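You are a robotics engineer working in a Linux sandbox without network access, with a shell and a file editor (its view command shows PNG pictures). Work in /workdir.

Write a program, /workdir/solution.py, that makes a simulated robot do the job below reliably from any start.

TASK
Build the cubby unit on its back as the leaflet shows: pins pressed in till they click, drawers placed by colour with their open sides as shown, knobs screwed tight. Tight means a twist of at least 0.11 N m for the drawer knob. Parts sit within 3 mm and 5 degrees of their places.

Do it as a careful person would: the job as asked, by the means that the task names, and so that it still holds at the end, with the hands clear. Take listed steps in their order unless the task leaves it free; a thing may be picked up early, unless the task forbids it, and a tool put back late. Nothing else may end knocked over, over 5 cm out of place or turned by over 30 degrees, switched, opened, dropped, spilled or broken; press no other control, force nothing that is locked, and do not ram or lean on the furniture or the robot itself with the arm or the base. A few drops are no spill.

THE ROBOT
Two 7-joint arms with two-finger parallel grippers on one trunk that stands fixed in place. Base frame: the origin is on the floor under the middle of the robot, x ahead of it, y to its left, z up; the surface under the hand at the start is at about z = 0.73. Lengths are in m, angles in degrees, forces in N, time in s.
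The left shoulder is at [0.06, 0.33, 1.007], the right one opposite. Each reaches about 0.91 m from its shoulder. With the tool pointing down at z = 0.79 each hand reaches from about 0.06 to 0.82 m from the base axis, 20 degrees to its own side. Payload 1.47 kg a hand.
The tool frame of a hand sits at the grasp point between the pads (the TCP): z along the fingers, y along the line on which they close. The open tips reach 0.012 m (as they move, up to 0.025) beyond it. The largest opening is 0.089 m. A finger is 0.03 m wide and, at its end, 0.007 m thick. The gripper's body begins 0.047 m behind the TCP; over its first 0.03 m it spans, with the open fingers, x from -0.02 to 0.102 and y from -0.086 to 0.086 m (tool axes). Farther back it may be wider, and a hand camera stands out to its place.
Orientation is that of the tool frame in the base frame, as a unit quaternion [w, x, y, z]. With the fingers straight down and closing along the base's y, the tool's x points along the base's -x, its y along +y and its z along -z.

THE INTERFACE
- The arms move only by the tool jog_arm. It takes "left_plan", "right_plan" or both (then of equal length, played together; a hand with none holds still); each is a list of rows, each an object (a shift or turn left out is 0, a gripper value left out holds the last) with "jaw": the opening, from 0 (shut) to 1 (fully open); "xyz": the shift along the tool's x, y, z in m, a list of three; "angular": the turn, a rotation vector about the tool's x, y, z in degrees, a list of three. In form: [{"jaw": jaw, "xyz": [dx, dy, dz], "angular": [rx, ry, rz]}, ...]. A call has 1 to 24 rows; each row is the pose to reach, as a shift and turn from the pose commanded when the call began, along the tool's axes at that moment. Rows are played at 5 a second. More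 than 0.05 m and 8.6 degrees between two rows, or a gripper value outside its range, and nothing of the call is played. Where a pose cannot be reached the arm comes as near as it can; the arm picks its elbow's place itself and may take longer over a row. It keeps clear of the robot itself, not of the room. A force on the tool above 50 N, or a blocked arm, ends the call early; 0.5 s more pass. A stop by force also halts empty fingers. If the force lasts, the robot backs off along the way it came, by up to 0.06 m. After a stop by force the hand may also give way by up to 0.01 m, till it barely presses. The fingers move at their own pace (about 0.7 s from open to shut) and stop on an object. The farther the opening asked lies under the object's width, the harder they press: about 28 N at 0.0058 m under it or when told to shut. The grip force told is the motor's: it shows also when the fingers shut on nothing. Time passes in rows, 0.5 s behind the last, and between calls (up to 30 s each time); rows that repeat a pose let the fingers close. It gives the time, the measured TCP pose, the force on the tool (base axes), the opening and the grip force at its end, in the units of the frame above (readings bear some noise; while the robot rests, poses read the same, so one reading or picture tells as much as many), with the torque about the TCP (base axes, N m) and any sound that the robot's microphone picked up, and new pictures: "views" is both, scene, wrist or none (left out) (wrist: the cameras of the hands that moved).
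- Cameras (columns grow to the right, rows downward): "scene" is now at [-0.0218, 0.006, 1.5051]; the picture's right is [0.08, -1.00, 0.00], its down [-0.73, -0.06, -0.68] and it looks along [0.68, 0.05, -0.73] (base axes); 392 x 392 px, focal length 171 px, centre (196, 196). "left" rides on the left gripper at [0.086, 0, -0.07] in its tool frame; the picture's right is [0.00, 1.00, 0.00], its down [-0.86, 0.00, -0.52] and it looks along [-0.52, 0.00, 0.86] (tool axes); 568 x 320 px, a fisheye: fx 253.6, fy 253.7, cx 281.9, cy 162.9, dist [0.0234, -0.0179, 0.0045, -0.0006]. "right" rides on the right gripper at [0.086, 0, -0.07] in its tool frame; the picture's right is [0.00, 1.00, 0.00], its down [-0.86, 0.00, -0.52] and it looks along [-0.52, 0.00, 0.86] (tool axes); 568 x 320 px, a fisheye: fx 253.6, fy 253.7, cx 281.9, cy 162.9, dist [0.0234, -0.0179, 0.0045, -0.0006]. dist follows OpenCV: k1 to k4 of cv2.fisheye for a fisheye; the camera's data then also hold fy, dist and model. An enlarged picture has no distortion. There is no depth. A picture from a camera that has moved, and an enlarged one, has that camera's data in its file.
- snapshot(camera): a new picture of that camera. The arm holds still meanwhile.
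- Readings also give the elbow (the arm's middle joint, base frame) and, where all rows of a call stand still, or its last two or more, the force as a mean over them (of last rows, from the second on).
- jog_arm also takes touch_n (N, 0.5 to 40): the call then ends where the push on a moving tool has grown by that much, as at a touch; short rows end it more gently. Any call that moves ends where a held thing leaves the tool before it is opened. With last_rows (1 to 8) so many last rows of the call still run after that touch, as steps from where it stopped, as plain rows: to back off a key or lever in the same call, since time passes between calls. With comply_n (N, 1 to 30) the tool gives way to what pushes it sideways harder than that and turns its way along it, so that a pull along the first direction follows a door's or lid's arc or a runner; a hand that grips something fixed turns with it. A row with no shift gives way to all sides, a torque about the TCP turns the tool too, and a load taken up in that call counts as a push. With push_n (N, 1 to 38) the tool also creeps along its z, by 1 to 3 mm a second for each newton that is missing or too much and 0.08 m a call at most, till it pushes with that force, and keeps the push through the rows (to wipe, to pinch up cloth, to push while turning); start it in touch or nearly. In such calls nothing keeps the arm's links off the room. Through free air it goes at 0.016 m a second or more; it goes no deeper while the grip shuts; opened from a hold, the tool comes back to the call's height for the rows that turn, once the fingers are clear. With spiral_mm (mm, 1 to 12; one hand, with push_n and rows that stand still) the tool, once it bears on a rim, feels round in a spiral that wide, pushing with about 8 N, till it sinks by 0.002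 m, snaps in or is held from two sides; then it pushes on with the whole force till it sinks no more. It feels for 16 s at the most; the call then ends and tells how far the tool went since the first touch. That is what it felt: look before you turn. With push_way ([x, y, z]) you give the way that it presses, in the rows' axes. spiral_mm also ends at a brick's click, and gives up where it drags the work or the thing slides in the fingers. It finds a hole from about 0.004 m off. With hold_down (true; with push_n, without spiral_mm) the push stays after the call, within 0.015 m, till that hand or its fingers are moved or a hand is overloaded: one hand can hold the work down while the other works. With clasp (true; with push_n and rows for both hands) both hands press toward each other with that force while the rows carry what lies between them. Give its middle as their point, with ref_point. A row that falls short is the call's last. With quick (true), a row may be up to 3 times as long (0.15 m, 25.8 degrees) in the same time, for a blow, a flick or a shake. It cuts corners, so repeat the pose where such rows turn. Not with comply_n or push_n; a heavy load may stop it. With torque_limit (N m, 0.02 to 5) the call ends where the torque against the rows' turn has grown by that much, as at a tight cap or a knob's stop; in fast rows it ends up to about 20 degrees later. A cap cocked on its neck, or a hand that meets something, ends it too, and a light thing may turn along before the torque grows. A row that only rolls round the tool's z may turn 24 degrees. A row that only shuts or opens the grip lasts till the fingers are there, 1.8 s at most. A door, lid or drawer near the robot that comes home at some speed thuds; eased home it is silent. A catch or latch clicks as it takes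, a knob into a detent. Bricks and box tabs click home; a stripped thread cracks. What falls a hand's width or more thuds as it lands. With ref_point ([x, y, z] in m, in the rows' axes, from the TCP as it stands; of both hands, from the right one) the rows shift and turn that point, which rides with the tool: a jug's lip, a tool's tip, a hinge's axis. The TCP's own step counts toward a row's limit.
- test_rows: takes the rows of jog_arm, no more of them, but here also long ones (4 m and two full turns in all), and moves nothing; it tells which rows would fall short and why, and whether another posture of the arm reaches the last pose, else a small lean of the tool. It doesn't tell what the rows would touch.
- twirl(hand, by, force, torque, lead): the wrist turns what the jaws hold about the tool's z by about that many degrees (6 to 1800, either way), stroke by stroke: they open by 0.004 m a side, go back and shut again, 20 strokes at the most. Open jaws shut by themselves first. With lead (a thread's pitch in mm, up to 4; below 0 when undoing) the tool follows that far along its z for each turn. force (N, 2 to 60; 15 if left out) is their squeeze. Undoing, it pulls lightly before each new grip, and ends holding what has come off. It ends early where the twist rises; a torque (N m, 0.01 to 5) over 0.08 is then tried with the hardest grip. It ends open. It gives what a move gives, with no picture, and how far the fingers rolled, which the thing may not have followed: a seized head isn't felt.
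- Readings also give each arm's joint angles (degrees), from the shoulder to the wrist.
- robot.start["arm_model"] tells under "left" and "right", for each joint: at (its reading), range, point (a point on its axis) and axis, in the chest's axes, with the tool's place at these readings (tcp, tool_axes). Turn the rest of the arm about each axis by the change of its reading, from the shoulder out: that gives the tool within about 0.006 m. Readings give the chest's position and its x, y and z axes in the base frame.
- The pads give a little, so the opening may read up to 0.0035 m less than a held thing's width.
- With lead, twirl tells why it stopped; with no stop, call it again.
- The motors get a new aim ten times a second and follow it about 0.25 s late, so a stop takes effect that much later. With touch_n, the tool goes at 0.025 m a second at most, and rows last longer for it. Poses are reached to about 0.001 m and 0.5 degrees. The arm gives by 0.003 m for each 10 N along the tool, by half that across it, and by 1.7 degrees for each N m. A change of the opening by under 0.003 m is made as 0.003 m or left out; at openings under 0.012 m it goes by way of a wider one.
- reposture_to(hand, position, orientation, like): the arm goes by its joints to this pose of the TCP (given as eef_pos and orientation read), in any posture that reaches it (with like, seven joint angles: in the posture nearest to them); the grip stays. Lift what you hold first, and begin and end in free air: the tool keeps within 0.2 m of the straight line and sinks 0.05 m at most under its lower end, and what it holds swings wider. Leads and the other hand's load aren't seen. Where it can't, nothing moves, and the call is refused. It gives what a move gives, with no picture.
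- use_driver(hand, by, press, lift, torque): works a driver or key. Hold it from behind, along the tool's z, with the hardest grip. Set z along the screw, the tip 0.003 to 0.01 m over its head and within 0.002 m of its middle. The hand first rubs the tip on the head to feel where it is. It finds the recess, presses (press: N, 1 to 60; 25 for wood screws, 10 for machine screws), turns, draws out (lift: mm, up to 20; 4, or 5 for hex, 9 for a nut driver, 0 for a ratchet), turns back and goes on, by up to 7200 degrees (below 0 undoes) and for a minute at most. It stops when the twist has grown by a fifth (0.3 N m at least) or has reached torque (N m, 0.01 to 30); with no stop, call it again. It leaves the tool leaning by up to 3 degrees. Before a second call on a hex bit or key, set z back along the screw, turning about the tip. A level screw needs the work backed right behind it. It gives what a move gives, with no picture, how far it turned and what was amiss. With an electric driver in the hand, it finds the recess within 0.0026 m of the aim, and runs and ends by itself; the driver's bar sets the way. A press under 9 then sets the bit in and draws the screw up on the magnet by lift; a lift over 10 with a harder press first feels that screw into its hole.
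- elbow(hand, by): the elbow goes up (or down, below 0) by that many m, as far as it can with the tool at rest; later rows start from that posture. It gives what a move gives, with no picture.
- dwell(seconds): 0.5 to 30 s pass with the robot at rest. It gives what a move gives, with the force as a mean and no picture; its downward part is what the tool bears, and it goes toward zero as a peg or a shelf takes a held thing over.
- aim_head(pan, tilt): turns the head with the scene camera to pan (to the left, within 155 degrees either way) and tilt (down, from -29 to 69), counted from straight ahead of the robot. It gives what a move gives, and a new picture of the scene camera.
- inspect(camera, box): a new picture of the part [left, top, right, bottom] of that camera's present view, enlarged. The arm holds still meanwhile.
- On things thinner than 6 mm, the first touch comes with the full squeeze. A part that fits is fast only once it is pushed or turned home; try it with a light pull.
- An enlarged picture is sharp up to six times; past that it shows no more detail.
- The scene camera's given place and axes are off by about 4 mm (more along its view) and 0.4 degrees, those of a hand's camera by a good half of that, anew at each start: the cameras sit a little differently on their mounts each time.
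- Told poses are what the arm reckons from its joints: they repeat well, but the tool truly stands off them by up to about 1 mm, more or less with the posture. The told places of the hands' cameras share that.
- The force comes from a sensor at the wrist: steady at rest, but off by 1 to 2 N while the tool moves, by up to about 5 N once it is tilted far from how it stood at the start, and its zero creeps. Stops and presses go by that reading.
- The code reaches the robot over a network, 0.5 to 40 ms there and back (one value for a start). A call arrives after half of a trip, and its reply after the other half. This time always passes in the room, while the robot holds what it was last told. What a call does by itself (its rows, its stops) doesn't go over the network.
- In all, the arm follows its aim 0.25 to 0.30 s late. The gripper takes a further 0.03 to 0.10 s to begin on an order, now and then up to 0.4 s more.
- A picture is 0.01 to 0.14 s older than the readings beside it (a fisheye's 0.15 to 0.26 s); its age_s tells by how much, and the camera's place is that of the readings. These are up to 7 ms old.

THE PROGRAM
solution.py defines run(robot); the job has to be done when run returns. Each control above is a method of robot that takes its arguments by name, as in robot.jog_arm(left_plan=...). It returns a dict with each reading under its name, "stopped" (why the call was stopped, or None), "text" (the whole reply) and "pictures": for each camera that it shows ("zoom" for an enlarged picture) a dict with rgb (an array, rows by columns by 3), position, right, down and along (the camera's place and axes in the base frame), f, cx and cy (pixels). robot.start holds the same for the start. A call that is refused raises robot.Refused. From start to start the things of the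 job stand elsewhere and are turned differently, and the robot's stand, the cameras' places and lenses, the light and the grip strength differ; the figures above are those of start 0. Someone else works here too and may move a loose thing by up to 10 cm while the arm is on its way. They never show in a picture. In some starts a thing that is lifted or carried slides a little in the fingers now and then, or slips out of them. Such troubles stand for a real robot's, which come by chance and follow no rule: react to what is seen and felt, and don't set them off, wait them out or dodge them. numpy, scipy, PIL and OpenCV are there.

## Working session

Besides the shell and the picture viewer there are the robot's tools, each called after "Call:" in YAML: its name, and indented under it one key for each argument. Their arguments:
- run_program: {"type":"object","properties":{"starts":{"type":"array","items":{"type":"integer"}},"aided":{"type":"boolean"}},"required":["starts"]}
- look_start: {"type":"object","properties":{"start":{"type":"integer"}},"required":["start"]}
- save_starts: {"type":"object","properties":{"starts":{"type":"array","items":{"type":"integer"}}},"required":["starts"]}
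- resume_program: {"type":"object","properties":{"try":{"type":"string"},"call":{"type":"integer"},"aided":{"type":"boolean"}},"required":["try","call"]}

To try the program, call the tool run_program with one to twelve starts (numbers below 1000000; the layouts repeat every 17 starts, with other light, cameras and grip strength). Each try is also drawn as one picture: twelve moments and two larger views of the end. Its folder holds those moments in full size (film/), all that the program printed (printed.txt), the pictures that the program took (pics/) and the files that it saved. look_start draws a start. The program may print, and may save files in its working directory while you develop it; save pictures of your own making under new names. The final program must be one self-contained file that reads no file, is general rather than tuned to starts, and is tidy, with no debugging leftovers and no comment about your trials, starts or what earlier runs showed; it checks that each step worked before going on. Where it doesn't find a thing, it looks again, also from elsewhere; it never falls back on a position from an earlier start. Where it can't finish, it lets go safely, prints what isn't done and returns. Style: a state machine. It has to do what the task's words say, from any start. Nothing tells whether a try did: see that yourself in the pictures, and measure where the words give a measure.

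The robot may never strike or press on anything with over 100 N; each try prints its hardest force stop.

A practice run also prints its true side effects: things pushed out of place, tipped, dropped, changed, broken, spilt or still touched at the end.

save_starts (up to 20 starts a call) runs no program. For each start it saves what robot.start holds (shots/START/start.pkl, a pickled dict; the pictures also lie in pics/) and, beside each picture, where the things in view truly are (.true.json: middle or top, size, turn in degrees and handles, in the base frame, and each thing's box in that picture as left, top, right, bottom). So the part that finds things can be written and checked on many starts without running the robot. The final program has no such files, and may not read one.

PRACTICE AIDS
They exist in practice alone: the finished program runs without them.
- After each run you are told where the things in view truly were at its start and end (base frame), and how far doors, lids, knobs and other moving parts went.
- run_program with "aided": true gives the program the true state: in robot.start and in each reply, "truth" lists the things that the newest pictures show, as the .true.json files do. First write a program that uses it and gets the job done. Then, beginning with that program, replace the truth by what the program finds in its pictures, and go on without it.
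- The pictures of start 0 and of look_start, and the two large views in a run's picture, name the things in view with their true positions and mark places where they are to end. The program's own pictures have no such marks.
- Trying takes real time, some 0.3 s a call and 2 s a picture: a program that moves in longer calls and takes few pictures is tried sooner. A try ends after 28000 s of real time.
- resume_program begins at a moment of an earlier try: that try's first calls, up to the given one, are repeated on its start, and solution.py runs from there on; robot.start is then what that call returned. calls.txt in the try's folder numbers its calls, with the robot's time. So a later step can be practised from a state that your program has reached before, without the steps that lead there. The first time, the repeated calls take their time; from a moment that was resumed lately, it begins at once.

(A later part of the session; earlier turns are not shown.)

```bash
cd /workdir && sed -n 1,330p parts/50_job.py
```

```text
# ---------------------------------------------------------------- the job

class State(Enum):
    FIND_KIT = auto()
    READ_LEAFLET = auto()
    CALIBRATE = auto()
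    SURVEY = auto()
    CHOOSE = auto()
    PICK = auto()
    ROUTE = auto()
    SET_DOWN = auto()
    HAND_OVER = auto()
    FIT = auto()
    FASTEN = auto()
    CHECK = auto()
    RECOVER = auto()
    REVIEW = auto()
    FINISH = auto()
    DONE = auto()


AREAS = [(-0.13, -0.29), (0.09, -0.29), (-0.03, 0.29), (-0.1, 0), (-0.14, -0.4), (-0.16, -0.2), (0.13, -0.44),
         (0.13, 0), (0.13, 0.3), (-0.17, 0.3), (0, 0.5), (0, -0.58)]
AREA_REACH = 0.16
PATIENCE = 12
KNOB_PITCH, KNOB_TORQUE = 1.0, 0.16
PRESS_FORCES = (28, 36, 36)
HOVER = 0.03
IN_HAND = np.array([0.005, 0.002, 0.005, 0.5, 6, 0.5])
PECKS = 0.0012 * np.array([(0, 0, 0), (0, 0, 0), (1, 0, 0), (-1, 0, 0), (0, 1, 0), (0, -1, 0),
                           (1.3, 1.3, 0), (-1.3, -1.3, 0), (1.3, -1.3, 0), (-1.3, 1.3, 0)])
Hold = namedtuple('Hold', 'arm part grasp')


class Job:
    """The state machine. Each state is the method of the same name, and gives the next state."""

    def __init__(self, robot):
        self.rig = Rig(robot)
        self.eyes = Eyes(self.rig)
        self.world = self.step = self.hold = self.routes = self.leg = self.hint = self.watcher = self.trouble = None
        self.arm = self.rig.arms[0]
        self.holding = False
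        self.troubles = Counter()
        self.vain_surveys = 0

    def run(self):
        state = State.FIND_KIT
        while state is not State.DONE:
            try:
                state = getattr(self, state.name.lower())()
            except Trouble as trouble:
                print(f'{state.name}: {trouble}')
                self.trouble = trouble
                self.troubles[self.step] += 1
                state = State.RECOVER if self.troubles[self.step] < PATIENCE else State.FINISH

    # ------------------------------------------------------------ getting about

    def park(self, arm):
        home = shift(0.3, 0.5 * arm.outward, 1.08) @ turn(Z, 180 + 35 * arm.outward) @ FINGERS_DOWN
        if apart(arm.aim, home) > 0.01:
            self.go(arm, home, FULL_OPENING)

    def travel(self, arm, goal, opening=None, onward=()):
        """Takes one hand to the goal, with the other out of its way."""
        self.watcher = None
        self.park(self.rig.other(arm))
        self.arm = arm
        self.go(arm, goal, opening, onward)

    def go(self, arm, goal, opening=None, onward=()):
        """Takes a hand and its load up, over everything and down to the goal, from where it is to go onward."""
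        laden = self.holding and self.hold.arm is arm
        body = HAND + fingers(min(arm.opening, opening or 1), max(arm.opening, opening or 0))
        if laden:
            body += self.hold.part.solids.at(inv(self.hold.part.pose @ self.hold.grasp))

        def way(height):
            return [raised(pose, max(0, height - pose[2, 3])) for pose in (arm.aim, goal)]

        height = min(arm.aim[2, 3], goal[2, 3])
        while self.world and height < 1.15:
            first, last = way(height)
            across = np.array([first, *arm.path([first, last])[len(arm.path([first])):]])
            if body.gaps(across, self.world.obstacles(laden and self.hold.part), horizon=0.02).min() > 0.016:
                break
            height += 0.015
        if arm.wound_up and not laden or arm.shortfall([*way(height), goal, *onward]) is not None:
            arm.play(arm.path(way(height + 0.06)[:1]))
            for pose in way(height + 0.06):
                with suppress(Trouble):
                    arm.reposture(pose)
                missed = arm.shortfall([*way(height), goal, *onward])
                if missed is None:
                    break
            else:
                arm.mishaps.append(min([goal, *onward], key=lambda pose: apart(pose, missed, lever=0.15)))
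                raise OutOfReach(f'the {arm.side} arm cannot get there')
        first, last = way(height)
        if apart(first, arm.aim) > 0.001 and opening is not None:
            arm.move(first)
        corners = [pose for pose, end in ((first, arm.aim), (last, goal)) if apart(pose, end) > 0.001]
        arm.move(*corners, goal, opening=opening, settle=1)

    def descend(self, arm, tool, free):
        """Goes along the fingers to a pose, by feel over the last stretch."""
        arm.move(tool @ shift(0, 0, -free))
        if arm.feel(tool, 10)['stopped'] and norm(arm.pose[:3, 3] - tool[:3, 3]) > 0.003:
            arm.mishaps.append(tool)
            raise Trouble('the fingers met something on their way')

    def withdraw(self, arm, opening=None):
        """Lets go, and backs away along the fingers."""
        self.holding = False
        if opening:
            arm.jaws(opening)
        arm.move(arm.aim @ shift(0, 0, -STANDOFF), settle=1)

    # ------------------------------------------------------------ looking

    def viewpoints(self, arm, point, azimuths, slants, distances, *more_solids):
        """The poses from which a hand may look at a point, and what each costs."""
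        choices = np.array(list(itertools.product(azimuths, slants, distances)))
        poses = np.array([viewpoint(point, *choice) for choice in choices])
        solids = sum([self.world.obstacles(), *more_solids])
        gaps = (HAND + fingers(FULL_OPENING)).gaps(poses, solids, horizon=0.04)
        return poses, (arm.effort(poses) + crowding(gaps - 0.028) + abs(choices[:, 1] - slants[0]) / 12
                       + 10 * abs(choices[:, 2] - distances[0]))

    def views_of(self, arm, point, radius, rolls):
        """Pictures of a point from several sides with one hand; sides that it does not get to are left out."""
        views = []
        for roll in rolls:
            poses, costs = self.viewpoints(arm, point, [bearing(point - arm.shoulder) + roll],
                                           range(30, -41, -10), (0.32, 0.27))
            if np.isfinite(costs.min()):
                with suppress(OutOfReach):
                    self.travel(arm, poses[costs.argmin()], FULL_OPENING)
                    views.append(self.eyes.picture(arm, point, radius))
        return views

    def watch(self):
        """Brings the free hand to where it sees the held part from aside, face on and from the robot's side."""
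        arm, part, grasp = self.hold
        watcher, pose = self.rig.other(arm), arm.pose @ inv(grasp)
        middle, points = apply(pose, part.shape.middle), apply(pose, part.shape.sketch.point)
        for _ in range(2):
            poses, costs = self.viewpoints(watcher, middle - 0.03 * Z, range(0, 360, 15), (60, 50, 40),
                                           (0.3, 0.36, 0.42), arm.solids)
            eyes = (poses @ [*CAMERA, 1])[:, :3]
            sights = unit((middle - eyes) * [1, 1, 0])
            costs += (6 * (1 - abs(sights @ arm.pose[:3, 1])) + [6 * arm.solids.hide(eye, points).mean() for eye in eyes]
                      + (part.shape in DRAWERS.values()) * 12 * np.maximum(0, 0.6 - sights[:, 0]))
            costs[watcher.outward * (eyes - middle)[:, 1] < 0.15] = np.inf
            if np.isfinite(costs.min()):
                with suppress(OutOfReach):
                    self.go(watcher, poses[costs.argmin()], FULL_OPENING)
                    self.watcher = watcher
                    return

    def look_round(self, centre, least):
        """Brings the knowledge of one area up to date from the nearer hand and from the head."""
        arm = min(self.rig.arms, key=lambda arm: norm(arm.shoulder - centre))
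        rolls = np.array([-110, 0, 110]) * arm.outward + (0, 25, -25)[self.vain_surveys % 3]
        views = self.views_of(arm, centre, 0.21, rolls)
        self.park(arm)
        views.append(self.eyes.picture(None, centre, 0.21))
        if len(views) > 1:
            self.world.update(views, centre, AREA_REACH, least)

    def close_look(self, part, *arms):
        """Pictures of a part from where these hands are, or from the head for None."""
        radius = 0.6 * norm(np.subtract(*part.solids[:1].bounds())) + 0.03
        return [self.eyes.picture(arm, part.middle, radius) for arm in arms]

    def look_at_place(self, part):
        """Pictures of a part over the unit from the hand and from aside, in line with the unit as the hand sees it."""
        point = (part.middle + self.step.target[:3, 3]) / 2
        radius = max(0.6 * norm(part.shape.size) + 0.03, 0.09)
        views = [self.eyes.picture(arm, point, radius) for arm in (self.arm, self.watcher)]
        self.world.align(views)
        return views

    def check_hold(self):
        """Makes sure that the part is still held."""
        arm, part, grasp = self.hold
        if not self.grips():
            raise Trouble(f'the {part.shape.name} is no longer held')
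        part.pose, part.slack = arm.pose @ inv(grasp), IN_HAND

    def measure_hold(self, views):
        """Finds how the part sits in the fingers, and tells whether it has slid in them."""
        arm, part, _ = self.hold
        found = [locate(part.shape, raised(part.pose, -slide), views, self.world.solids(part), IN_HAND, arm.pose)
                 for slide in (0, 0.008, 0.016)]
        pose = max(found, key=lambda guess: guess[1] - min(6 * apart(guess[0], part.pose), 0.1))[0]
        has_slid = apart(pose, part.pose) > 0.004
        if has_slid:
            part.pose = pose
        self.world.confirm(part, views, axes=arm.pose, least=0)
        self.hold = Hold(arm, part, inv(part.pose) @ arm.pose)
        return has_slid

    def nearest_grasp(self):
        return apart(self.hold.grasp, grasps_of(self.hold.part.shape).tool).argmin()

    @property
    def width(self):
        return grasps_of(self.hold.part.shape).width[self.nearest_grasp()]

    def grips(self):
        return abs(self.hold.arm.opening - self.width) < 0.0045

    # ------------------------------------------------------------ states

    def find_kit(self):
        """Finds the back panel from the head."""
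        for arm in self.rig.arms:
            self.park(arm)
        if self.troubles[None]:
            self.eyes.turn_head((0, 25, -25)[self.troubles[None] % 3])
        level = TABLE_HEIGHT - TABLE_LEVEL
        view = self.eyes.picture(None, np.array([0.55, 0, level]), 0.36)
        view.camera.estimate(view)
        spots = np.array([shift(x, y, level) for x in np.arange(0.3, 0.8, 0.012) for y in np.arange(-0.3, 0.3, 0.012)])
        poses = np.concatenate([spots @ turn(Z, degrees) for degrees in range(-40, 41, 8)])
        origin = climb(PANEL, poses, [view], 2 * sliding(PANEL))[0]
        self.world = World(origin)
        if match(PANEL, origin, [view], FURNITURE.at(origin)) < 0.45 - 0.03 * self.troubles[None]:
            raise Trouble('the back panel is not in sight')
        view.camera.balance([view], origin)
        return State.READ_LEAFLET

    def read_leaflet(self):
        """Finds the leaflet on its stand, and reads the drawers' colours from its view from above."""
        world = self.world
        views = [self.eyes.picture(None, apply(world.origin, (0.26, 0.02, 0.1)), 0.36)]
        sloped = turn(Y, -60) @ shift(LEAFLET.size[0] / 2, 0, 0)
        poses = np.array([world.origin @ shift(x, y, TABLE_LEVEL + 0.003) @ turn(Z, degrees) @ sloped
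                          for x in np.arange(0.14, 0.27, 0.012) for y in np.arange(-0.15, 0.2, 0.012)
                          for degrees in range(-24, 25, 3)])
        slack, solids = 2.5 * sliding(LEAFLET), FURNITURE.at(world.origin)
        pose = refine(LEAFLET, climb(LEAFLET, poses, views, slack)[0], views, solids, slack,
                      reaches=(0.008, 0.005, 0.003, 0.002))
        squares = np.array([[(-0.103 + 0.39 * x + dx, -0.101 + 0.39 * y + dy, 0) for dx in (-0.007, 0.007)
                             for dy in (-0.007, 0.007)] for x, y in CELLS])
        shown = {colour: views[0].colour_at(views[0].project(apply(pose, squares)), COLOURS.index(colour))[0].mean(1)
                 for colour in DRAWERS}
        colours = [max(DRAWERS, key=lambda colour: shown[colour][k]) for k in range(len(CELLS))]
        if len(set(colours)) < len(CELLS):
            raise Trouble('the leaflet cannot be read')
        world.props = [Solids.of((-0.1485, 0.1485, -0.212, 0.212, -0.15, 0.001)).at(pose)]
        world.colours = colours
        return State.CALIBRATE

    def calibrate(self):
        """Fits the back panel and the three cameras to each other."""
        world, origin = self.world, self.world.origin
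        overview, views = self.eyes.picture(None, origin[:3, 3], 0.17), []
        for arm in self.rig.arms:
            views += self.views_of(arm, origin[:3, 3], 0.19, arm.outward * np.array([-115, -10, 90]))
            for roll in arm.outward * np.array([120, 0, -120]):
                with suppress(OutOfReach):
                    self.travel(arm, shift(origin[:3, 3] + 0.06 * Z) @ turn(Z, arm.outreach(origin) + roll + 180)
                                @ FINGERS_DOWN)
                    views.append(self.eyes.picture(arm, origin[:3, 3], 0.1))
            self.eyes.cameras[arm.side].balance(views, origin)
        nearer = locate(PANEL, origin, views, FURNITURE.at(origin), 3 * sliding(PANEL))[0]
        overview.camera.mount = inv(overview.told) @ nearer @ inv(origin) @ overview.pose
        views.append(overview)
        world.origin = refine(PANEL, nearer, views, FURNITURE.at(nearer), sliding(PANEL) * [7, 7, 1, 1, 1, 3],
                              cameras=list(self.eyes.cameras.values()),
                              reaches=(0.008, 0.005, 0.003, 0.002, 0.001, 0.001))
        for camera in self.eyes.cameras.values():
            camera.balance(views, world.origin)
            own = [view for view in views if view.camera is camera]
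            if match(PANEL, world.origin, own, FURNITURE.at(world.origin)) < 0.35:
                raise Trouble('a camera does not show the back panel where the others do')
        world.steps = leaflet_steps(world.origin, world.colours)
        return State.SURVEY

    def survey(self):
        """Looks for what is missing: at first for everything, later for the part that is needed."""
        world, first = self.world, not self.world.parts
        areas = [apply(world.origin, (x, y, 0.02)) for x, y in AREAS]
        if self.hint is not None:
            areas = [np.array([*self.hint[:2], areas[0][2]]), *sorted(areas, key=lambda area: norm(area - self.hint))]
        for centre in areas:
            self.look_round(centre, least=max(0.35 - 0.03 * self.vain_surveys, 0.28))
            if not world.missing() or self.step and self.step.shape not in world.missing():
                self.vain_surveys = 0
                break
        else:
            self.vain_surveys += 1
        if first:
            world.add_racks()
        self.hint = None
        return State.CHOOSE

    def choose(self):
        """Takes up the first step that is not done, and plans a part's way for it."""
        self.step = step = next((step for step in self.world.steps if not step.done), None)
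        if step is None:
            return State.REVIEW
        step.goes += 1
        if step.goes > 2 * PATIENCE:
            return State.FINISH
        if step.part and not self.world.strays():
            return State.FASTEN
        wanted = self.world.strays() or [part for part in self.world.loose() if part.shape is step.shape]
        self.hold = self.plan_hold(wanted) or self.plan_hold(self.world.neighbours(wanted))
        if self.hold is None:
            for part in wanted:
                self.hint = part.middle
                self.world.forget(part)
            raise Trouble(f'there is no {step.shape.name} that a hand can take')
        return State.PICK

    def plan_hold(self, parts):
        """The hold on one of these parts that begins the cheapest way, if there is any way."""
        arms, options = self.rig.arms, []
        entries = {part: strains(arms, part.shape, [part.pose], self.world.solids(part))[:, 0]
                   + grasps_of(part.shape).cost for part in parts}
        for part in sorted(entries, key=lambda part: entries[part].min()):
            if entries[part].min() < np.inf and (not options or min(options)[0] > DIRECT_ENOUGH + 2):
                routes = Routes(arms, self.world, self.step, part)
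                options.append((*routes.best(entries[part]), len(options), routes))
```

```bash
cd /workdir && sed -n 330,600p parts/50_job.py
```

```text
                options.append((*routes.best(entries[part]), len(options), routes))
        if not options or min(options)[0] == np.inf:
            return None
        _, a, n, _, self.routes = min(options)
        return Hold(arms[a], self.routes.part, self.routes.grasps.tool[n])

    def pick(self):
        """Looks at the part from just over it, takes it and lifts it."""
        (arm, part, grasp), width = self.hold, self.width
        tool = part.pose @ grasp
        release = self.routes.legs[self.rig.arms.index(arm)][self.nearest_grasp()].goal @ grasp
        self.travel(arm, tool @ shift(0, 0, -STANDOFF), width + SPREAD,
                    onward=[tool, raised(tool, 0.15), raised(release, 0.1), release])
        planned = part.pose
        if not self.world.confirm(part, self.close_look(part, arm)):
            raise Trouble(f'the {part.shape.name} is not where it was')
        if part.shape.is_round:
            part.pose = frame(part.pose[:3, 3], planned[:3, 1], part.pose[:3, 2])
        if apart(part.pose, planned) > 0.01:
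            if self.step.goes > 4:
                arm.mishaps.append(tool)
            return State.CHOOSE
        tool = part.pose @ grasp
        arm.move(tool @ shift(0, 0, -STANDOFF + 0.02))
        self.descend(arm, tool, free=0.04)
        arm.jaws(0)
        self.holding = self.grips()
        if not self.holding:
            arm.mishaps.append(tool)
            raise Trouble(f'the fingers missed the {part.shape.name}')
        if arm.feel(raised(arm.aim, 0.012), 8)['stopped']:
            self.holding = False
            raise Trouble(f'the {part.shape.name} did not come free')
        arm.move(raised(arm.aim, 0.075), settle=1)
        return State.ROUTE

    def route(self):
        """Finds the held part's next leg."""
        self.check_hold()
        a, n = self.rig.arms.index(self.hold.arm), self.nearest_grasp()
        if self.routes is None or self.routes.legs[a][n].cost > 3 * DIRECT_ENOUGH:
            self.routes = Routes(self.rig.arms, self.world, self.step, self.hold.part)
            entry = np.full_like(self.routes.costs(), np.inf)
            entry[a, n] = 0
            self.routes.best(entry)
        self.leg, self.routes = self.routes.legs[a][n], None
        if self.leg.kind is None:
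            raise Trouble(f'there is no way on for the {self.hold.part.shape.name}')
        return self.leg.kind

    def carry(self, height):
        """Brings the held part to a height over the goal of its leg."""
        tool = self.leg.goal @ self.hold.grasp
        self.travel(self.hold.arm, raised(tool, height), onward=[tool])
        self.check_hold()

    def line_up(self, goal):
        """Sets the held part squarely at a pose nearby, and tells how far aside or askew it was."""
        arm, part, grasp = self.hold
        if part.shape.is_round:
            goal = frame(goal[:3, 3], part.pose[:3, 1], goal[:3, 2])
        error = apart(raised(part.pose, goal[2, 3] - part.pose[2, 3]), goal)
        if error > 0.04:
            raise Trouble(f'the {part.shape.name} is held otherwise than planned')
        arm.move(goal @ grasp, settle=1)
        self.check_hold()
        return error

    def set_down(self):
        """Sets the part on the mat, for a better grasp."""
        arm, part, _ = self.hold
        self.carry(HOVER)
        self.measure_hold(self.close_look(part, arm, None))
        self.line_up(raised(self.leg.goal, 0.012))
        arm.feel(raised(arm.aim, -0.018), 4, step=0.003)
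        part.pose = arm.pose @ inv(self.hold.grasp)
        self.withdraw(arm, self.width + SPREAD)
        level = levelled(part.shape, part.pose, self.world.levels(part.middle))
        if level is None:
            self.world.forget(part)
            self.hint = part.middle
            return State.SURVEY
        part.pose, part.slack = level, sliding(part.shape)
        part.orient([], None)
        return State.CHOOSE

    def hand_over(self):
        """Passes the part to the other hand in the air."""
        giver, part, _ = self.hold
        taker, grasps, width = self.rig.other(giver), grasps_of(part.shape), self.width
        self.carry(0)
        self.measure_hold(self.close_look(part, giver, None))
        tool = part.pose @ grasps.tool[self.leg.grasp]
        self.go(taker, tool @ shift(0, 0, -STANDOFF - 0.02), grasps.width[self.leg.grasp] + SPREAD, onward=[tool])
        self.world.confirm(part, self.close_look(part, taker, giver), axes=giver.pose)
        self.descend(taker, part.pose @ grasps.tool[self.leg.grasp], free=0.05)
        taker.jaws(0)
        if abs(taker.opening - grasps.width[self.leg.grasp]) > 0.0045:
            taker.jaws(grasps.width[self.leg.grasp] + SPREAD)
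            taker.move(taker.aim @ shift(0, 0, -STANDOFF))
            raise Trouble('the other hand missed the part')
        self.hold, self.arm = Hold(taker, part, grasps.tool[self.leg.grasp]), taker
        giver.jaws(min(FULL_OPENING, width + SPREAD))
        giver.move(giver.aim @ shift(0, 0, -STANDOFF))
        return State.ROUTE

    def fit(self):
        """Lowers the part into its place by feel; where it meets a rim, it is aimed and set on anew."""
        (arm, part, _), step = self.hold, self.step
        release = inv(step.target) @ self.leg.goal
        depth = step.fit.entry + 0.006 - release[2, 3]
        self.carry(depth - 0.006 + HOVER)
        self.watch()
        for offset in PECKS:
            self.take_aim(raised(release, depth), offset)
            step.tried, start = True, arm.aim
            arm.feel(raised(start, -depth - 0.002 * (release[2, 3] < 0.001)), step.fit.force, step=0.003)
            self.check_hold()
            left_over = part.pose[2, 3] - step.target[2, 3]
            if left_over < step.fit.engaged:
                break
            if arm.feel(start, 20)['stopped']:
                raise Trouble(f'the {part.shape.name} is stuck')
            self.check_hold()
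        else:
            raise Trouble(f'the {part.shape.name} does not go in')
        step.part, step.fast = part, not part.shape.is_round and left_over < release[2, 3] + 0.002
        if part.shape is not KNOB:
            self.withdraw(arm, self.width + LET_GO)
        if not step.fast:
            return State.FASTEN
        part.pose = step.target
        return State.CHECK

    def take_aim(self, over, offset):
        """Lines the held part up over its place, and looks again as long as that takes much."""
        step = self.step
        for looks_left in (3, 2, 1, 0):
            views = self.look_at_place(self.hold.part)
            in_doubt = self.measure_hold(views) and looks_left > 0
            if step.on:
                step.on.part.slack = sliding(step.on.shape) / 2
                self.world.confirm(step.on.part, views)
            if self.line_up(shift(offset + in_doubt * HOVER * Z) @ step.target @ over) < 0.005 and not in_doubt:
                break

    def fasten(self):
        """Screws a knob tight, or presses any other part home; a pin has to click."""
        step, part = self.step, self.step.part
        if part.shape is KNOB:
            self.screw(step, part)
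        else:
            self.press_home(step, part)
        step.fast, part.pose = True, step.target
        return State.CHECK

    def from_above(self, part, tools, opening):
        """The arm and the pose among these that are handiest for working on a part."""
        room = crowding((HAND + fingers(opening)).gaps(tools, self.world.solids(part), 0.1 * Z))
        costs = np.array([np.maximum(arm.effort(tools), arm.effort(raised(tools, STANDOFF))) + room
                          + 5 * apart(tools, arm.aim) for arm in self.rig.arms])
        if costs.min() == np.inf:
            raise Trouble(f'no hand gets at the {part.shape.name}')
        a, k = np.unravel_index(costs.argmin(), costs.shape)
        return self.rig.arms[a], tools[k]

    def press_home(self, step, part):
        top = step.target[:3, 3] + (0.009 if part.shape in DRAWERS.values() else 0) * Z
        tools = np.array([shift(top + tip_length(0) * Z) @ turn(Z, degrees) @ FINGERS_DOWN
                          for degrees in range(0, 360, 10)])
        arm, tool = self.from_above(part, tools, 0)
        self.travel(arm, raised(tool, step.fit.engaged + 0.012), 0, onward=[tool])
        for force in PRESS_FORCES:
            reply = arm.feel(raised(tool, -0.016), force, step=0.003)
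            home = abs(arm.pose[2, 3] - tool[2, 3]) < (0.004 if 'snap' in reply['text'] else 0.002)
            arm.move(raised(tool, arm.pose[2, 3] - tool[2, 3] + 0.015))
            if home:
                break
        arm.move(raised(tool, STANDOFF), opening=FULL_OPENING, settle=1)
        if not home:
            raise Trouble(f'the {part.shape.name} did not go home')

    def screw(self, step, part):
        """Starts the thread with the grip that brought the knob, and goes on with deep and centred ones."""
        arm, opening = self.arm, KNOB_WIDTH + SPREAD
        centre = (part.pose if not self.holding else step.target)[:2, 3]
        deep = shift(*centre, step.target[2, 3] - 0.015 + tip_length(KNOB_WIDTH))
        if self.holding:
            self.holding, tool = False, frame(deep[:3, 3], arm.aim[:3, 1], -Z)
            arm.twirl(by=360, lead=KNOB_PITCH)
        else:
            arm, tool = self.from_above(part, deep @ np.array(KNOB.symmetry) @ FINGERS_DOWN, opening)
            self.travel(arm, raised(tool, 0.04), opening, onward=[tool])
        for _ in range(6):
            self.descend(arm, tool, free=max(arm.aim[2, 3] - tool[2, 3], 0))
            reply = arm.twirl(by=720, lead=KNOB_PITCH, torque=KNOB_TORQUE)
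            if reply['stopped']:
                break
        self.withdraw(arm, opening)
        if 'torque asked for' not in (reply['stopped'] or ''):
            raise Trouble(f'the knob did not get tight: {reply["stopped"]}')

    def check(self):
        """Looks whether the part has come to its place."""
        step, part = self.step, self.step.part
        views = self.look_at_place(part)
        part.slack = anyhow(part.shape) / 2
        if not self.world.confirm(part, views, least=0.25) or not step.done:
            raise Trouble(f'the {part.shape.name} does not show in its place')
        part.pose = step.target
        return State.CHOOSE

    def recover(self):
        """Gets the hand clear after a trouble, and goes on from what is left."""
        arm, self.routes = self.arm, None
        if self.holding and self.grips():
            arm.feel(raised(arm.aim, np.clip(self.world.origin[2, 3] + 0.15 - arm.aim[2, 3], 0.002, 0.09)), 25)
            return State.ROUTE
        dropped, self.holding, tcp = self.holding, False, arm.pose[:3, 3]
        if self.world and tcp[2] < self.world.origin[2, 3] + 0.13:
            arm.jaws(min(arm.opening + LET_GO, FULL_OPENING))
            arm.play(arm.path([arm.aim @ shift(0, 0, -0.05)], step=0.02))
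        if not self.world or not self.world.steps:
            return State.FIND_KIT
        if isinstance(self.trouble, OutOfReach) and not dropped:
            return State.CHOOSE
        part = self.step and (self.step.part or self.hold and self.hold.part)
        if part:
            self.hint = part.middle + dropped * unit(tcp - part.middle) * max(norm(tcp - part.middle) - 0.05, 0)
            if part is not self.step.part:
                self.world.forget(part)
        self.hold = None
        return State.SURVEY

    def review(self):
        """Looks the whole unit over from several sides."""
        self.look_round(apply(self.world.origin, (0, 0, 0.06)), least=0.36)
        if not all(step.done for step in self.world.steps):
            self.hold = None
            raise Trouble('the unit is not as the leaflet shows')
        return State.FINISH

    def put_away(self):
        """Lowers the held part onto a free spot of the mat, or else where it is."""
        arm, part, grasp = self.hold
        for spot in self.world.free_spots(part, count=1):
            with suppress(Trouble):
                self.travel(arm, shift((spot - arm.aim @ inv(grasp))[:3, 3] * [1, 1, 0]) @ arm.aim)
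        arm.feel(raised(arm.aim, -0.35), 4)
        self.withdraw(arm, self.width + LET_GO)

    def finish(self):
        """Lets go of what is held, takes the hands away and tells what is not done."""
        try:
            if self.holding:
                self.put_away()
            for arm in self.rig.arms:
                self.park(arm)
        except Trouble as trouble:
            print(f'The hands could not be parked: {trouble}')
        steps = self.world.steps if self.world else []
        undone = [step.shape.name for step in steps if not step.done] if steps else ['everything']
        print(f'Not done: {", ".join(undone)}.' if undone else 'The cubby unit is built.')
        return State.DONE


def run(robot):
    Job(robot).run()
```

```bash
cd /workdir && cat parts/35_eyes.py parts/40_world.py; cat dbg.py; cat t32.py mkres.py
```

```text
class Eyes:
    """Takes enlarged pictures with the three cameras."""

    def __init__(self, rig):
        self.rig = rig
        self.lenses = dict(rig.readings['pictures'])
        self.cameras = {'scene': Camera((0.005, 0.5)), 'left': Camera((0.002, 0.3)), 'right': Camera((0.002, 0.3))}
        self.seats = {arm.side: inv(arm.pose) @ told_pose(self.lenses[arm.side]) for arm in rig.arms}

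    def picture(self, arm, point, radius):
        """A picture of the space round a point, from this arm's hand or else from the head."""
        name = arm.side if arm else 'scene'
        lens = self.lenses[name]
        local = apply(inv(arm.pose @ self.seats[name] if arm else told_pose(lens)), point)
        off_axis, angle = np.arctan2(norm(local[:2]), local[2]), np.arctan(radius / norm(local))
        pixel = (lens['cx'], lens['cy']) + lens['f'] * unit(local[:2]) * (off_axis if arm else np.tan(off_axis))
        size = np.array(lens['rgb'].shape[1::-1])
        half = int(np.clip(lens['f'] * angle, size[0] / 12 + 1, 145))
        left, top = np.clip(pixel - half, 0, size - 2 * half).astype(int).tolist()
        reply = self.rig.call('inspect', camera=name, box=[left, top, left + 2 * half, top + 2 * half])
        screens = sum(fingers(arm.opening).at(arm.pose) if other is arm else other.solids for other in self.rig.arms)
        return View(reply['pictures']['zoom'], self.cameras[name], screens)

    def turn_head(self, pan):
        self.lenses['scene'] = self.rig.call('aim_head', pan=pan, tilt=50)['pictures']['scene']


def viewpoint(point, azimuth, slant, distance):
    """The tool's pose from which its camera sees the point above the fingers."""
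    tool = turn(Z, azimuth + 180) @ turn(Y, 22 - slant) @ FINGERS_DOWN
    eye = point + distance * (turn(Z, azimuth) @ turn(Y, slant))[:3, 2]
    return shift(eye - tool[:3, :3] @ CAMERA) @ tool


# ---------------------------------------------------------------- what is where

# How a part goes in: the heights over its place at which it first meets the unit, at which it is surely
# on its way and from which it may be let go, the force that counts as a touch, and the hand's greatest lean.
Fit = namedtuple('Fit', 'entry engaged rises force lean')
FITS = {SIDE: Fit(0.008, 0.0055, (0,), 12, 50), SHELF: Fit(0.07, 0.012, (0,), 12, 50),
        DIVIDER: Fit(0.078, 0.0055, (0,), 10, 50), PIN: Fit(0.036, 0.026, (0.014,), 7, 62),
        KNOB: Fit(0.009, 0.0078, (0,), 4, 1),
        **{shape: Fit(0.07, 0.03, (0.002, 0.008, 0.014, 0.022), 8, 35) for shape in DRAWERS.values()}}
UNIT_SLACK = np.array([0.004, 0.004, 0.00003, 0.01, 0.01, 0.5])
VIEW_SLACK = np.array([0.004, 0.004, 0.002, 0.3, 0.3, 0.5])
CELLS = [(-0.032, -0.2 / 3), (0.032, -0.2 / 3), (0.032, 0), (0.032, 0.2 / 3)]
GROUND = Solids.of((-0.6, 0.6, -0.9, 0.9, -0.1, TABLE_LEVEL), (-0.23, 0.138, -0.45, 0.45, -0.1, MAT_LEVEL))
FURNITURE = GROUND + Solids.of((-0.099, 0.099, -0.05, 0.05, MAT_LEVEL, -0.002),
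                               (-0.04, 0.04, -0.136, 0.136, MAT_LEVEL, -0.002))


class Part:
    """A thing that was found, with its pose and the ways in which that pose may be off."""

    def __init__(self, shape, pose, slack):
        self.shape, self.pose, self.slack = shape, pose, slack
        self.votes = np.zeros(4)

    @property
    def solids(self):
        return self.shape.solids.at(self.pose)

    @property
    def middle(self):
        return apply(self.pose, self.shape.middle)

    def orient(self, views, solids):
        """Settles what the outline leaves open: which end is up, a drawer's open side, or a round part's spin."""
        for flip in self.shape.flips if views else ():
            flipped = refine(self.shape, self.pose @ flip, views, solids, self.slack / 3)
            if match(self.shape, flipped, views, solids) > match(self.shape, self.pose, views, solids) + 0.08:
                self.pose = flipped
        if self.shape.is_round:
            tilted = abs(self.pose[2, 2]) < 0.999
            self.pose = frame(self.pose[:3, 3], np.cross(Z, self.pose[:3, 2]) if tilted else Y, self.pose[:3, 2])
        elif self.shape in DRAWERS.values():
            turned = [self.pose @ turn(Z, 90 * k) for k in range(4)]
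            votes = np.array([openness(pose, views, solids) for pose in turned])
            if votes.any():
                votes += [4 * match(self.shape, pose, views, solids) for pose in turned] + self.votes / 2
                self.pose, self.votes = turned[votes.argmax()], np.roll(votes - votes.max(), -votes.argmax())


class Step:
    """One place on the unit, or on the part of an earlier step, and the part that has been put there."""

    def __init__(self, shape, place, on=None):
        self.shape, self.fit, self.place, self.on = shape, FITS[shape], place, on
        self.part, self.tried, self.fast, self.goes = None, False, False, 0

    @property
    def target(self):
        if self.on is None or self.on.part is None:
            return self.place
        seats = apply(self.on.part.pose, self.on.shape.seats)
        return shift(*seats[norm(seats - self.place[:3, 3], axis=1).argmin(), :2], self.place[2, 3])

    def rise(self, part):
        """How high a part stands over this place; infinite if it is not lined up with it."""
        offset = inv(self.target) @ part.pose
        skew = (angle_between(offset[:3, 2], Z) / 2 if self.shape.is_round
                else min(norm(rotvec(offset @ symmetry)) for symmetry in self.shape.symmetry))
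        lined_up = part.shape is self.shape and norm(offset[:2, 3]) < 0.0035 and skew < 4.5
        return abs(offset[2, 3]) if lined_up else np.inf

    @property
    def done(self):
        return self.part is not None and self.fast and self.rise(self.part) < 0.0028


def leaflet_steps(origin, colours):
    """The leaflet's steps in their order, for a back panel at this pose and these colours of the cells."""
    def place(x, y, z, degrees=0):
        return origin @ shift(x, y, z) @ turn(Z, degrees)

    sides = [Step(SIDE, place(0, y, HEIGHT)) for y in (-0.1, 0.1)]
    shelves = {x: Step(SHELF, place(x, 0, HEIGHT, 90)) for x in (0.064, 0, -0.064)}
    pins = [Step(PIN, place(x, y, HEIGHT + 0.012), shelves[x]) for x in (0.064, -0.064) for y in (0.1, -0.1)]
    dividers = [Step(DIVIDER, place(x, y / 3, HEIGHT)) for x, y in ((0.032, -0.1), (0.032, 0.1), (-0.032, -0.1))]
    drawers = [Step(DRAWERS[colour], place(*cell, 0.08, -90)) for colour, cell in zip(colours, CELLS)]
    knobs = [Step(KNOB, place(*cell, 0.08 + KNOB_LENGTH), on) for cell, on in zip(CELLS, drawers)]
    return [*sides, *shelves.values(), *pins, *dividers, *drawers, *knobs]


class World:
    """What is known of the table: the unit's frame, the fixtures, the parts and the steps."""

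    def __init__(self, origin):
        self.origin, self.props = origin, []
        self.colours, self.parts, self.steps = [], [], []

    def levels(self, point):
        """The heights on which things may rest at this point."""
        over_panel = (abs(apply(inv(self.origin), point)[:2]) < PANEL.size[:2] / 2).all()
        return self.origin[2, 3] + np.array([-TENON, 0, HEIGHT] if over_panel else [TABLE_LEVEL, MAT_LEVEL])

    def solids(self, *without):
        return sum([(FURNITURE + PANEL.solids).at(self.origin), *self.props,
                    *(part.solids for part in self.parts if part not in without)])

    def obstacles(self, *without):
        """The solids, and while things are missing, the layer over the table in which they may be."""
        unknown = [Solids.of((-0.3, 0.3, -0.6, 0.6, 0, 0.085)).at(self.origin)] * bool(self.missing())
        return sum([self.solids(*without), *unknown])

    def loose(self):
        placed = [step.part for step in self.steps]
        return [part for part in self.parts if part.shape in FITS and part not in placed]

    def strays(self):
        """The loose parts that lie over the back panel."""
        panel = PANEL.solids.at(self.origin)
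        return [part for part in self.loose() if part.solids.gaps(np.eye(4)[None], panel, -0.2 * Z)[0] < -0.002]

    def neighbours(self, parts):
        """The other loose parts that are close to these."""
        return [other for other in self.loose() if other not in parts
                and any(other.solids.gaps(np.eye(4)[None], part.solids, horizon=0.03)[0] < 0.02 for part in parts)]

    def free_spots(self, part, count=3):
        """Spots on the mat with room for a part, the handiest first."""
        grid = np.array([self.origin @ shift(x, y, MAT_LEVEL) for x in np.arange(-0.18, 0.1, 0.02)
                         for y in np.arange(-0.4, 0.41, 0.02)])
        radius = max(part.shape.size) / 2 if max(part.shape.size) < 0.1 else 0.05
        room = Solids.rod(radius, 0.05, 0.2).gaps(grid, self.solids(part)[len(GROUND):], -0.048 * Z, horizon=0.05)
        order = np.argsort(norm(grid[:, :2, 3] - (0.45, 0), axis=1) - 6 * room)
        spots = []
        for spot in grid[order][room[order] > 0.008]:
            if len(spots) < count and all(apart(spot, other) > 0.12 for other in spots):
                spots.append(spot)
        return spots

    def missing(self):
        """The shapes of which fewer are known than there must be."""
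        wanted = Counter([PIN_BLOCK, *(step.shape for step in self.steps)])
        return wanted - Counter(part.shape for part in self.parts)

    def forget(self, part):
        self.parts = [other for other in self.parts if other is not part]
        self.sort_out()

    def sort_out(self):
        """Finds which part stands in the place of each step."""
        for step in self.steps:
            step.part = next((part for part in self.parts if step.rise(part) < step.fit.engaged), None)

    def add_racks(self):
        """Each board that stands on the mat is flanked by the two blocks of its rack."""
        for part in self.parts:
            if part.shape.size[1] == BOARD and part.pose[2, 2] > 0.99:
                foot = part.solids.bottom() - part.pose[2, 3]
                self.props.append(Solids.of(*((-0.015, 0.015, side * 0.0065, side * 0.0185, foot, foot + 0.02)
                                              for side in (-1, 1))).at(part.pose))

    def confirm(self, part, views, axes=None, least=0.3):
        """Corrects a part's pose as far as the pictures call for it; false if they do not show it there."""
        solids = self.solids(part)
        pose, score = locate(part.shape, part.pose, views, solids, part.slack, axes)
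        if score >= least:
            part.pose = pose
            part.orient(views, solids)
        return score >= least

    def align(self, views):
        """Takes the unit to stand where the first picture shows it, and brings the other pictures in line."""
        placed = [step.part for step in self.steps if step.done]
        boards = [(PANEL, np.eye(4))] + [(part.shape, inv(self.origin) @ part.pose) for part in placed
                                         if not part.shape.is_round]
        whole = Shape('unit', PANEL.size, sum(shape.body.at(pose) for shape, pose in boards),
                      sum(shape.marks.at(pose) for shape, pose in boards))
        others = sum([GROUND.at(self.origin), *(part.solids for part in self.parts if part not in placed)])
        motion = locate(whole, self.origin, views[:1], others, UNIT_SLACK)[0] @ inv(self.origin)
        self.origin = motion @ self.origin
        for step in self.steps:
            step.place = motion @ step.place
        for part in placed:
            part.pose = motion @ part.pose
        for view in views[1:]:
            seen = locate(whole, self.origin, [view], others, VIEW_SLACK)[0]
            view.move(self.origin @ inv(seen))

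    def update(self, views, centre, reach, least):
        """Checks the parts round a point against the pictures, and finds those that are missing.

        Parts that are fast in their places are not doubted while a missing one may hide them.
        """
        settled, doubt = [step.part for step in self.steps if step.done], 0 if self.missing() else 0.27
        for part in [part for part in self.parts if norm((part.middle - centre)[:2]) < reach]:
            stays = part in settled and match(part.shape, part.pose, views, self.solids(part), trust=0.65) >= doubt
            if not stays and not self.confirm(part, views):
                self.forget(part)
        known, low = len(self.parts), np.array([*centre[:2] - reach, self.origin[2, 3] + TABLE_LEVEL])
        rough = list(guesses(self.missing(), views, low, low + [2 * reach, 2 * reach, 0.17]))
        for is_round in (False, True):
            for step in self.steps:
                if step.tried and step.part is None and step.shape.is_round == is_round:
                    self.consider(Part(step.shape, step.target, sliding(step.shape) / 3), views,
                                  least * (0.8 if is_round else 1.2))
            solids = self.solids()
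            found = [(merit, Part(shape, exact, slack)) for shape, pose in rough
                     if shape.is_round == is_round and self.has_room(shape, pose, 0.007)
                     and match(shape, pose, views, solids) > 0.6 * least
                     for merit, exact, slack in settle(shape, pose, views, solids, self.levels(pose[:3, 3]))]
            for _, part in sorted(found, key=lambda guess: -guess[0]):
                self.consider(part, views, least)
        for part in self.parts[known:]:
            part.orient(views, self.solids(part))
        self.sort_out()

    def has_room(self, shape, pose, overlap):
        bodies = sum([PANEL.body.at(self.origin), *(part.shape.body.at(part.pose) for part in self.parts)])
        return min(shape.body.at(pose).gap(bodies), shape.solids.at(pose).gap(GROUND.at(self.origin))) > -overlap

    def consider(self, part, views, least):
        """Takes a guess for a missing part if it has room, rests on something and shows well."""
        solids = self.solids()
        if (part.shape in self.missing() and self.has_room(part.shape, part.pose, 0.004)
                and part.solids.gap(solids) < 0.004 and sum(view.shows(part.middle) for view in views) > 1
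                and match(part.shape, part.pose, views, solids) > least):
            self.parts.append(part)


# ======== practice only
import pickle, time, traceback, builtins
_log = open('log.txt', 'w'); _J = [None]; _N = [0]
np.set_printoptions(suppress=True, linewidth=220, precision=1, legacy='1.25')
def log(*a):
    j = _J[0]; _log.write(('%6.1f ' % j.rig.readings['t'] if j else '') + ' '.join(map(str, a)) + '\n'); _log.flush()
def print(*a): log('!!', *a)
def pstr(p):
    w = _J[0].world; q = inv(w.origin) @ p if w else p
    return '%s y%.0f t%.1f' % ((q[:3, 3] * 1e3).round(1), bearing(q[:3, 0]), angle_between(Z, q[:3, 2]))
def truth_err(part):
    T = _J[0].rig.readings.get('truth') or []
    lo, hi = part.solids.bounds(); c = (lo.min(0) + hi.max(0)) / 2
    key = part.shape.name.split()[-1] if part.shape not in DRAWERS.values() else part.shape.name
    key = {'panel': 'side', 'board': 'shelf'}.get(key, key)
    T = [t for t in T if key in t['name'] and (key != 'knob' or 'small' not in t['name']) and norm(c - t['centre']) < .03]
    if not T: return ''
    t = min(T, key=lambda t: norm(c - t['centre']))
    return 'ERR%s ty%s tt%s' % (((c - t['centre']) * 1e3).round(1), t['yaw'], t['tilt'])
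_pic = Eyes.picture
def picture(self, arm, point, radius):
    v = _pic(self, arm, point, radius); v.n = _N[0]; _N[0] += 1
    p = dict(self.rig.readings['pictures']['zoom']); ok, p['rgb'] = cv2.imencode('.png', p['rgb'])
    pickle.dump((p, arm.side if arm else 'scene', v.screens.columns, self.rig.readings.get('truth')), open('v%03d.pkl' % v.n, 'wb'))
    return v
Eyes.picture = picture
def dump(name, extra):
    j = _J[0]; w = j.world
    pickle.dump(dict(origin=w.origin, props=[p.columns for p in w.props], colours=w.colours, parts=[(p.shape.name, p.pose, p.slack) for p in w.parts],
                     steps=[(w.parts.index(s.part) if s.part in w.parts else None, s.fast) for s in w.steps],
                     cams={k: (c.mount, c.wood) for k, c in j.eyes.cameras.items()}, **extra), open(name + '.pkl', 'wb'))
_conf = World.confirm; _quiet = [0]
def confirm(self, part, views, axes=None, least=0.3):
    before = part.pose
    if not _quiet[0]: dump('c%03d' % views[0].n, dict(views=[v.n for v in views], part=self.parts.index(part), axes=axes))
    ok = _conf(self, part, views, axes, least)
    s0, s1 = (match(part.shape, p, views, self.solids(part), .65) for p in (before, part.pose))
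    d = (part.pose - before)[:3, 3] * 1e3
    if not _quiet[0] or not ok or norm(d) > 2:
        log('  confirm', part.shape.name, [v.n for v in views], ok, '%.2f>%.2f' % (s0, s1), 'd', d, 'rot %.1f' % (angle_between(before[:3, 2], part.pose[:3, 2])), pstr(part.pose), truth_err(part), *([(part.votes - part.votes[0]).round(2).tolist()] if part.votes.any() else []))
    return ok
World.confirm = confirm
_al = World.align
def align(self, views):
    dump('a%03d' % views[0].n, dict(views=[v.n for v in views])); o = self.origin; t = views[1].told
    _al(self, views); q = inv(o) @ self.origin; m = inv(o) @ views[1].told @ inv(t) @ o
    log('  align', (q[:2, 3] * 1e3).round(1), '%.2f' % bearing(q[:3, 0]), 'aside', (m[:3, 3] * 1e3).round(1), 'eye', (apply(inv(o), views[1].eye) * 1e3).round(0))
World.align = align
_upd = World.update
def update(self, views, centre, reach, least):
    dump('u%03d' % views[0].n, dict(views=[v.n for v in views], centre=centre, least=least))
    t = time.process_time(); old = list(self.parts); _quiet[0] = 1; _upd(self, views, centre, reach, least); _quiet[0] = 0
    log('  update', [v.n for v in views], pstr(shift(centre)), 'cpu %.0f' % (time.process_time() - t), 'missing', {k.name: n for k, n in self.missing().items()})
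    for p in self.parts:
        if p not in old: log('    +', p.shape.name, '%.2f' % match(p.shape, p.pose, views, self.solids(p)), pstr(p.pose), truth_err(p))
World.update = update
_call = Rig.call; _C = [0]
def call(self, tool, **kw):
    _C[0] += 1
    r = _call(self, tool, **kw)
    heard = [l for l in r['text'].split('\n') if 'heard' in l]
    if r['stopped'] or heard or tool in ('twirl', 'reposture_to') or 'spiral_mm' in kw or 'fall short' in r['text']:
        a = _J[0].arm; a = next((b for b in self.arms if b.side == kw.get('hand') or b.side + '_plan' in kw), a)
        log('   #%d' % _C[0], tool, {k: v for k, v in kw.items() if 'plan' not in k and k not in ('push_way', 'position', 'orientation', 'hand')}, (r['stopped'] or (r['text'] if tool == 'test_rows' else '')).split('; the commanded')[0].replace('the force on the tool changed by as much as was asked', 'touch')[:170], heard, 'tcp', pstr(a.pose).split(' y')[0], 'w%.1f' % (a.opening * 1e3), *([a.reading('joint angles')] if tool in ('test_rows', 'reposture_to') else []))
    return r
Rig.call = call
def _wrap(name):
    f = getattr(Job, name)
    def g(self):
        _J[0] = self; t = time.process_time()
        if name == 'choose' and self.world.steps:
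            k = next((i for i, s in enumerate(self.world.steps) if not s.done), 99)
            if k >= STOP_AT: return State.REVIEW if k == 99 else State.FINISH
        if name not in ('choose', 'route', 'check'): log(name.upper(), '#%d' % _C[0])
        if sum(self.troubles.values()) >= MAX_TROUBLES and name not in ('finish',): return State.FINISH
        s = f(self)
        if name == 'choose' and s is State.PICK:
            a, part, g = self.hold; tool = part.pose @ g; leg = self.routes.legs[self.rig.arms.index(a)][self.nearest_grasp()]
            log('STEP', self.world.steps.index(self.step), part.shape.name, a.side, pstr(part.pose), 'lean %.0f roll %.0f' % (angle_between(-Z, tool[:3, 2]), a.roll_for(tool)), 'g', g[:3, 3] * 1e3, 'w%.0f' % (self.width * 1e3), leg.kind.name, '%.1f' % leg.cost, 'cpu %.1f' % (time.process_time() - t))
        if name == 'route': log('  leg', self.leg.kind.name, pstr(self.leg.goal), '%.1f' % self.leg.cost)
        if name == 'calibrate': log(self.world.origin[:3, 3] * 1e3, self.world.colours, *[(k, (c.mount[:3, 3] * 1e3).round(1), rotvec(c.mount).round(2).tolist(), c.wood.round(2).tolist()) for k, c in self.eyes.cameras.items()])
        if name == 'read_leaflet' and STOP_AT == -2 or name == 'calibrate' and STOP_AT == -1: builtins.print(self.world.origin[:2, 3] * 1e3, self.world.colours); return State.DONE
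        return s
    setattr(Job, name, g)
for _s in State:
    if _s is not State.DONE: _wrap(_s.name.lower())
DROPS = {}; _rng = []; _left = [None, None]
_play = Arm.play
def play(self, poses, opening=None, **o):
    j = _J[0]
    if DROPS and j and j.holding and j.hold.arm is self and not o and opening is None and len(poses) > 2:
        if not _rng: _rng.append(np.random.default_rng(SEED + int(1e6 * abs(j.world.origin[0, 3])) % 100000))
        if _left[0] is not j.step:
            _left[:] = j.step, (int(_rng[0].choice([2, 3, 4, 5, 6, 7, 8, 9, 10, 11, 12, 13])) if _rng[0].random() < DROPS.get(j.step.shape.name.split()[-1], 0) else 10 ** 6)
        if _left[1] < len(poses):
            k = _left[1]; _left[1] = 10 ** 6; poses = poses[:k + 2][:20]
            plan = self.plan(poses); rows = plan[self.side + '_plan']
            for r in rows[max(0, len(rows) - 3):]: r['jaw'] = (self.opening + .012) / FULL_OPENING
            r = self.rig.call('jog_arm', **plan); self.aim = self.pose; _play(self, [self.aim] * 2); r = _play(self, [self.aim], 0.0)
            log('  INJECTED DROP at', pstr(self.pose)); r['stopped'] = 'dropped'; return r
        _left[1] -= len(poses)
    return _play(self, poses, opening, **o)
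Arm.play = play
RESUME = None; SEED = 0
def _resume(robot):
    import base64
    d, start = pickle.loads(base64.b64decode(RESUME)); now = robot.start
    class R:
        Refused = robot.Refused
        def __getattr__(self, k): return getattr(robot, k)
    r = R(); r.start = start; start['pictures'] = {k: dict(p, rgb=np.zeros(p['rgb'])) for k, p in start['pictures'].items()}
    j = Job(r); j.rig.readings.update(now); _J[0] = j
    for a in j.rig.arms: a.aim = a.pose
    SH = {s.name: s for s in [PANEL, SIDE, SHELF, DIVIDER, PIN, KNOB, PIN_BLOCK, *DRAWERS.values()]}
    w = j.world = World(d['origin']); w.props = [Solids(*c) for c in d['props']]; w.colours = d['colours']
    w.parts = [Part(SH[n], p, s) for n, p, s in d['parts']]; w.steps = leaflet_steps(w.origin, w.colours)
    for s, (k, f) in zip(w.steps, d['steps']): s.part = None if k is None else w.parts[k]; s.fast = s.tried = f
    for k, (m, wood) in d['cams'].items(): j.eyes.cameras[k].mount = m; j.eyes.cameras[k].wood = wood
    j.find_kit = lambda: State.CHOOSE
    j.run()
_run = run; MAX_TROUBLES = 6
def run(robot):
    try: _resume(robot) if RESUME else _run(robot)
    except Exception: log(traceback.format_exc()); builtins.print('CRASH')
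    j = _J[0]; builtins.print('done', sum(s.done for s in j.world.steps), 'troubles', sum(j.troubles.values()))
from off import *
R=pickle.load(open('runs/029_start58/reach.pkl','rb'))
class Rb: start=pickle.load(open('shots/58/start.pkl','rb'))
rig=Rig(Rb); A={a.side:a for a in rig.arms}
rows=[]
C=Counter()
for side,pose,e,text,n in R:
    a=A[side]; w=a.wrist(pose)*[1,a.outward,1]; bad='fall short' in text
    m=re.search(r'\(row \d+: ([^;]*);',text); why=m[1] if m else ''
    C[why,'another posture of the arm reaches' in text]+=1
    rows.append((w,e,bad,why,max(a.effort(pose),a.effort(raised(pose,.1))),pose))
for k,v in C.most_common(): print(v,k)
print(a.shoulder,a.hand_length)
print('wrist y (own side +) by x: bad/all [mean effort]')
for y in np.arange(.7,-.5,-.1):
    print('%5.2f'%y,end=' ')
    for x in np.arange(-.05,.36,.05):
        S=[r for r in rows if x<=r[0][0]<x+.05 and y-.1<=r[0][1]<y]
        print('%2d/%2d[%4.1f]'%(sum(r[2] for r in S),len(S),np.mean([r[4] for r in S])) if S else ' '*11,end=' ')
    print()
print('      ',' '.join('%-11.2f'%x for x in np.arange(-.05,.36,.05)))
for lo,hi in ((0,1),(1,2),(2,3),(3,5),(5,8),(8,20)):
    S=[r for r in rows if lo<=r[4]<hi]; print(lo,hi,sum(r[2] for r in S),len(S))
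# mkres.py RUN STEP STOP 'extra python' : builds a resuming solution, prints the call number
import sys,re,pickle,base64,os,glob
run,step,stop,extra=sys.argv[1:5]
L=open('runs/%s/log.txt'%run).read().split('\n')
i=next(i for i,l in enumerate(L) if re.search(r' STEP %s '%step,l))
call=int(re.search(r'#(\d+)',L[i+1])[1])
n=int(next(re.search(r'\[(\d+)',l)[1] for l in L[i::-1] if 'confirm' in l))
d=pickle.load(open('runs/%s/c%03d.pkl'%(run,n),'rb'))
start=pickle.load(open('shots/%s/start.pkl'%run.split('start')[1],'rb'))
start['pictures']={k:dict(p,rgb=p['rgb'].shape) for k,p in start['pictures'].items()}
os.system('./build.sh %s'%stop)
open('solution.py','a').write('RESUME = %r\n%s\n'%(base64.b64encode(pickle.dumps((d,start))),extra))
print('call',call)
```

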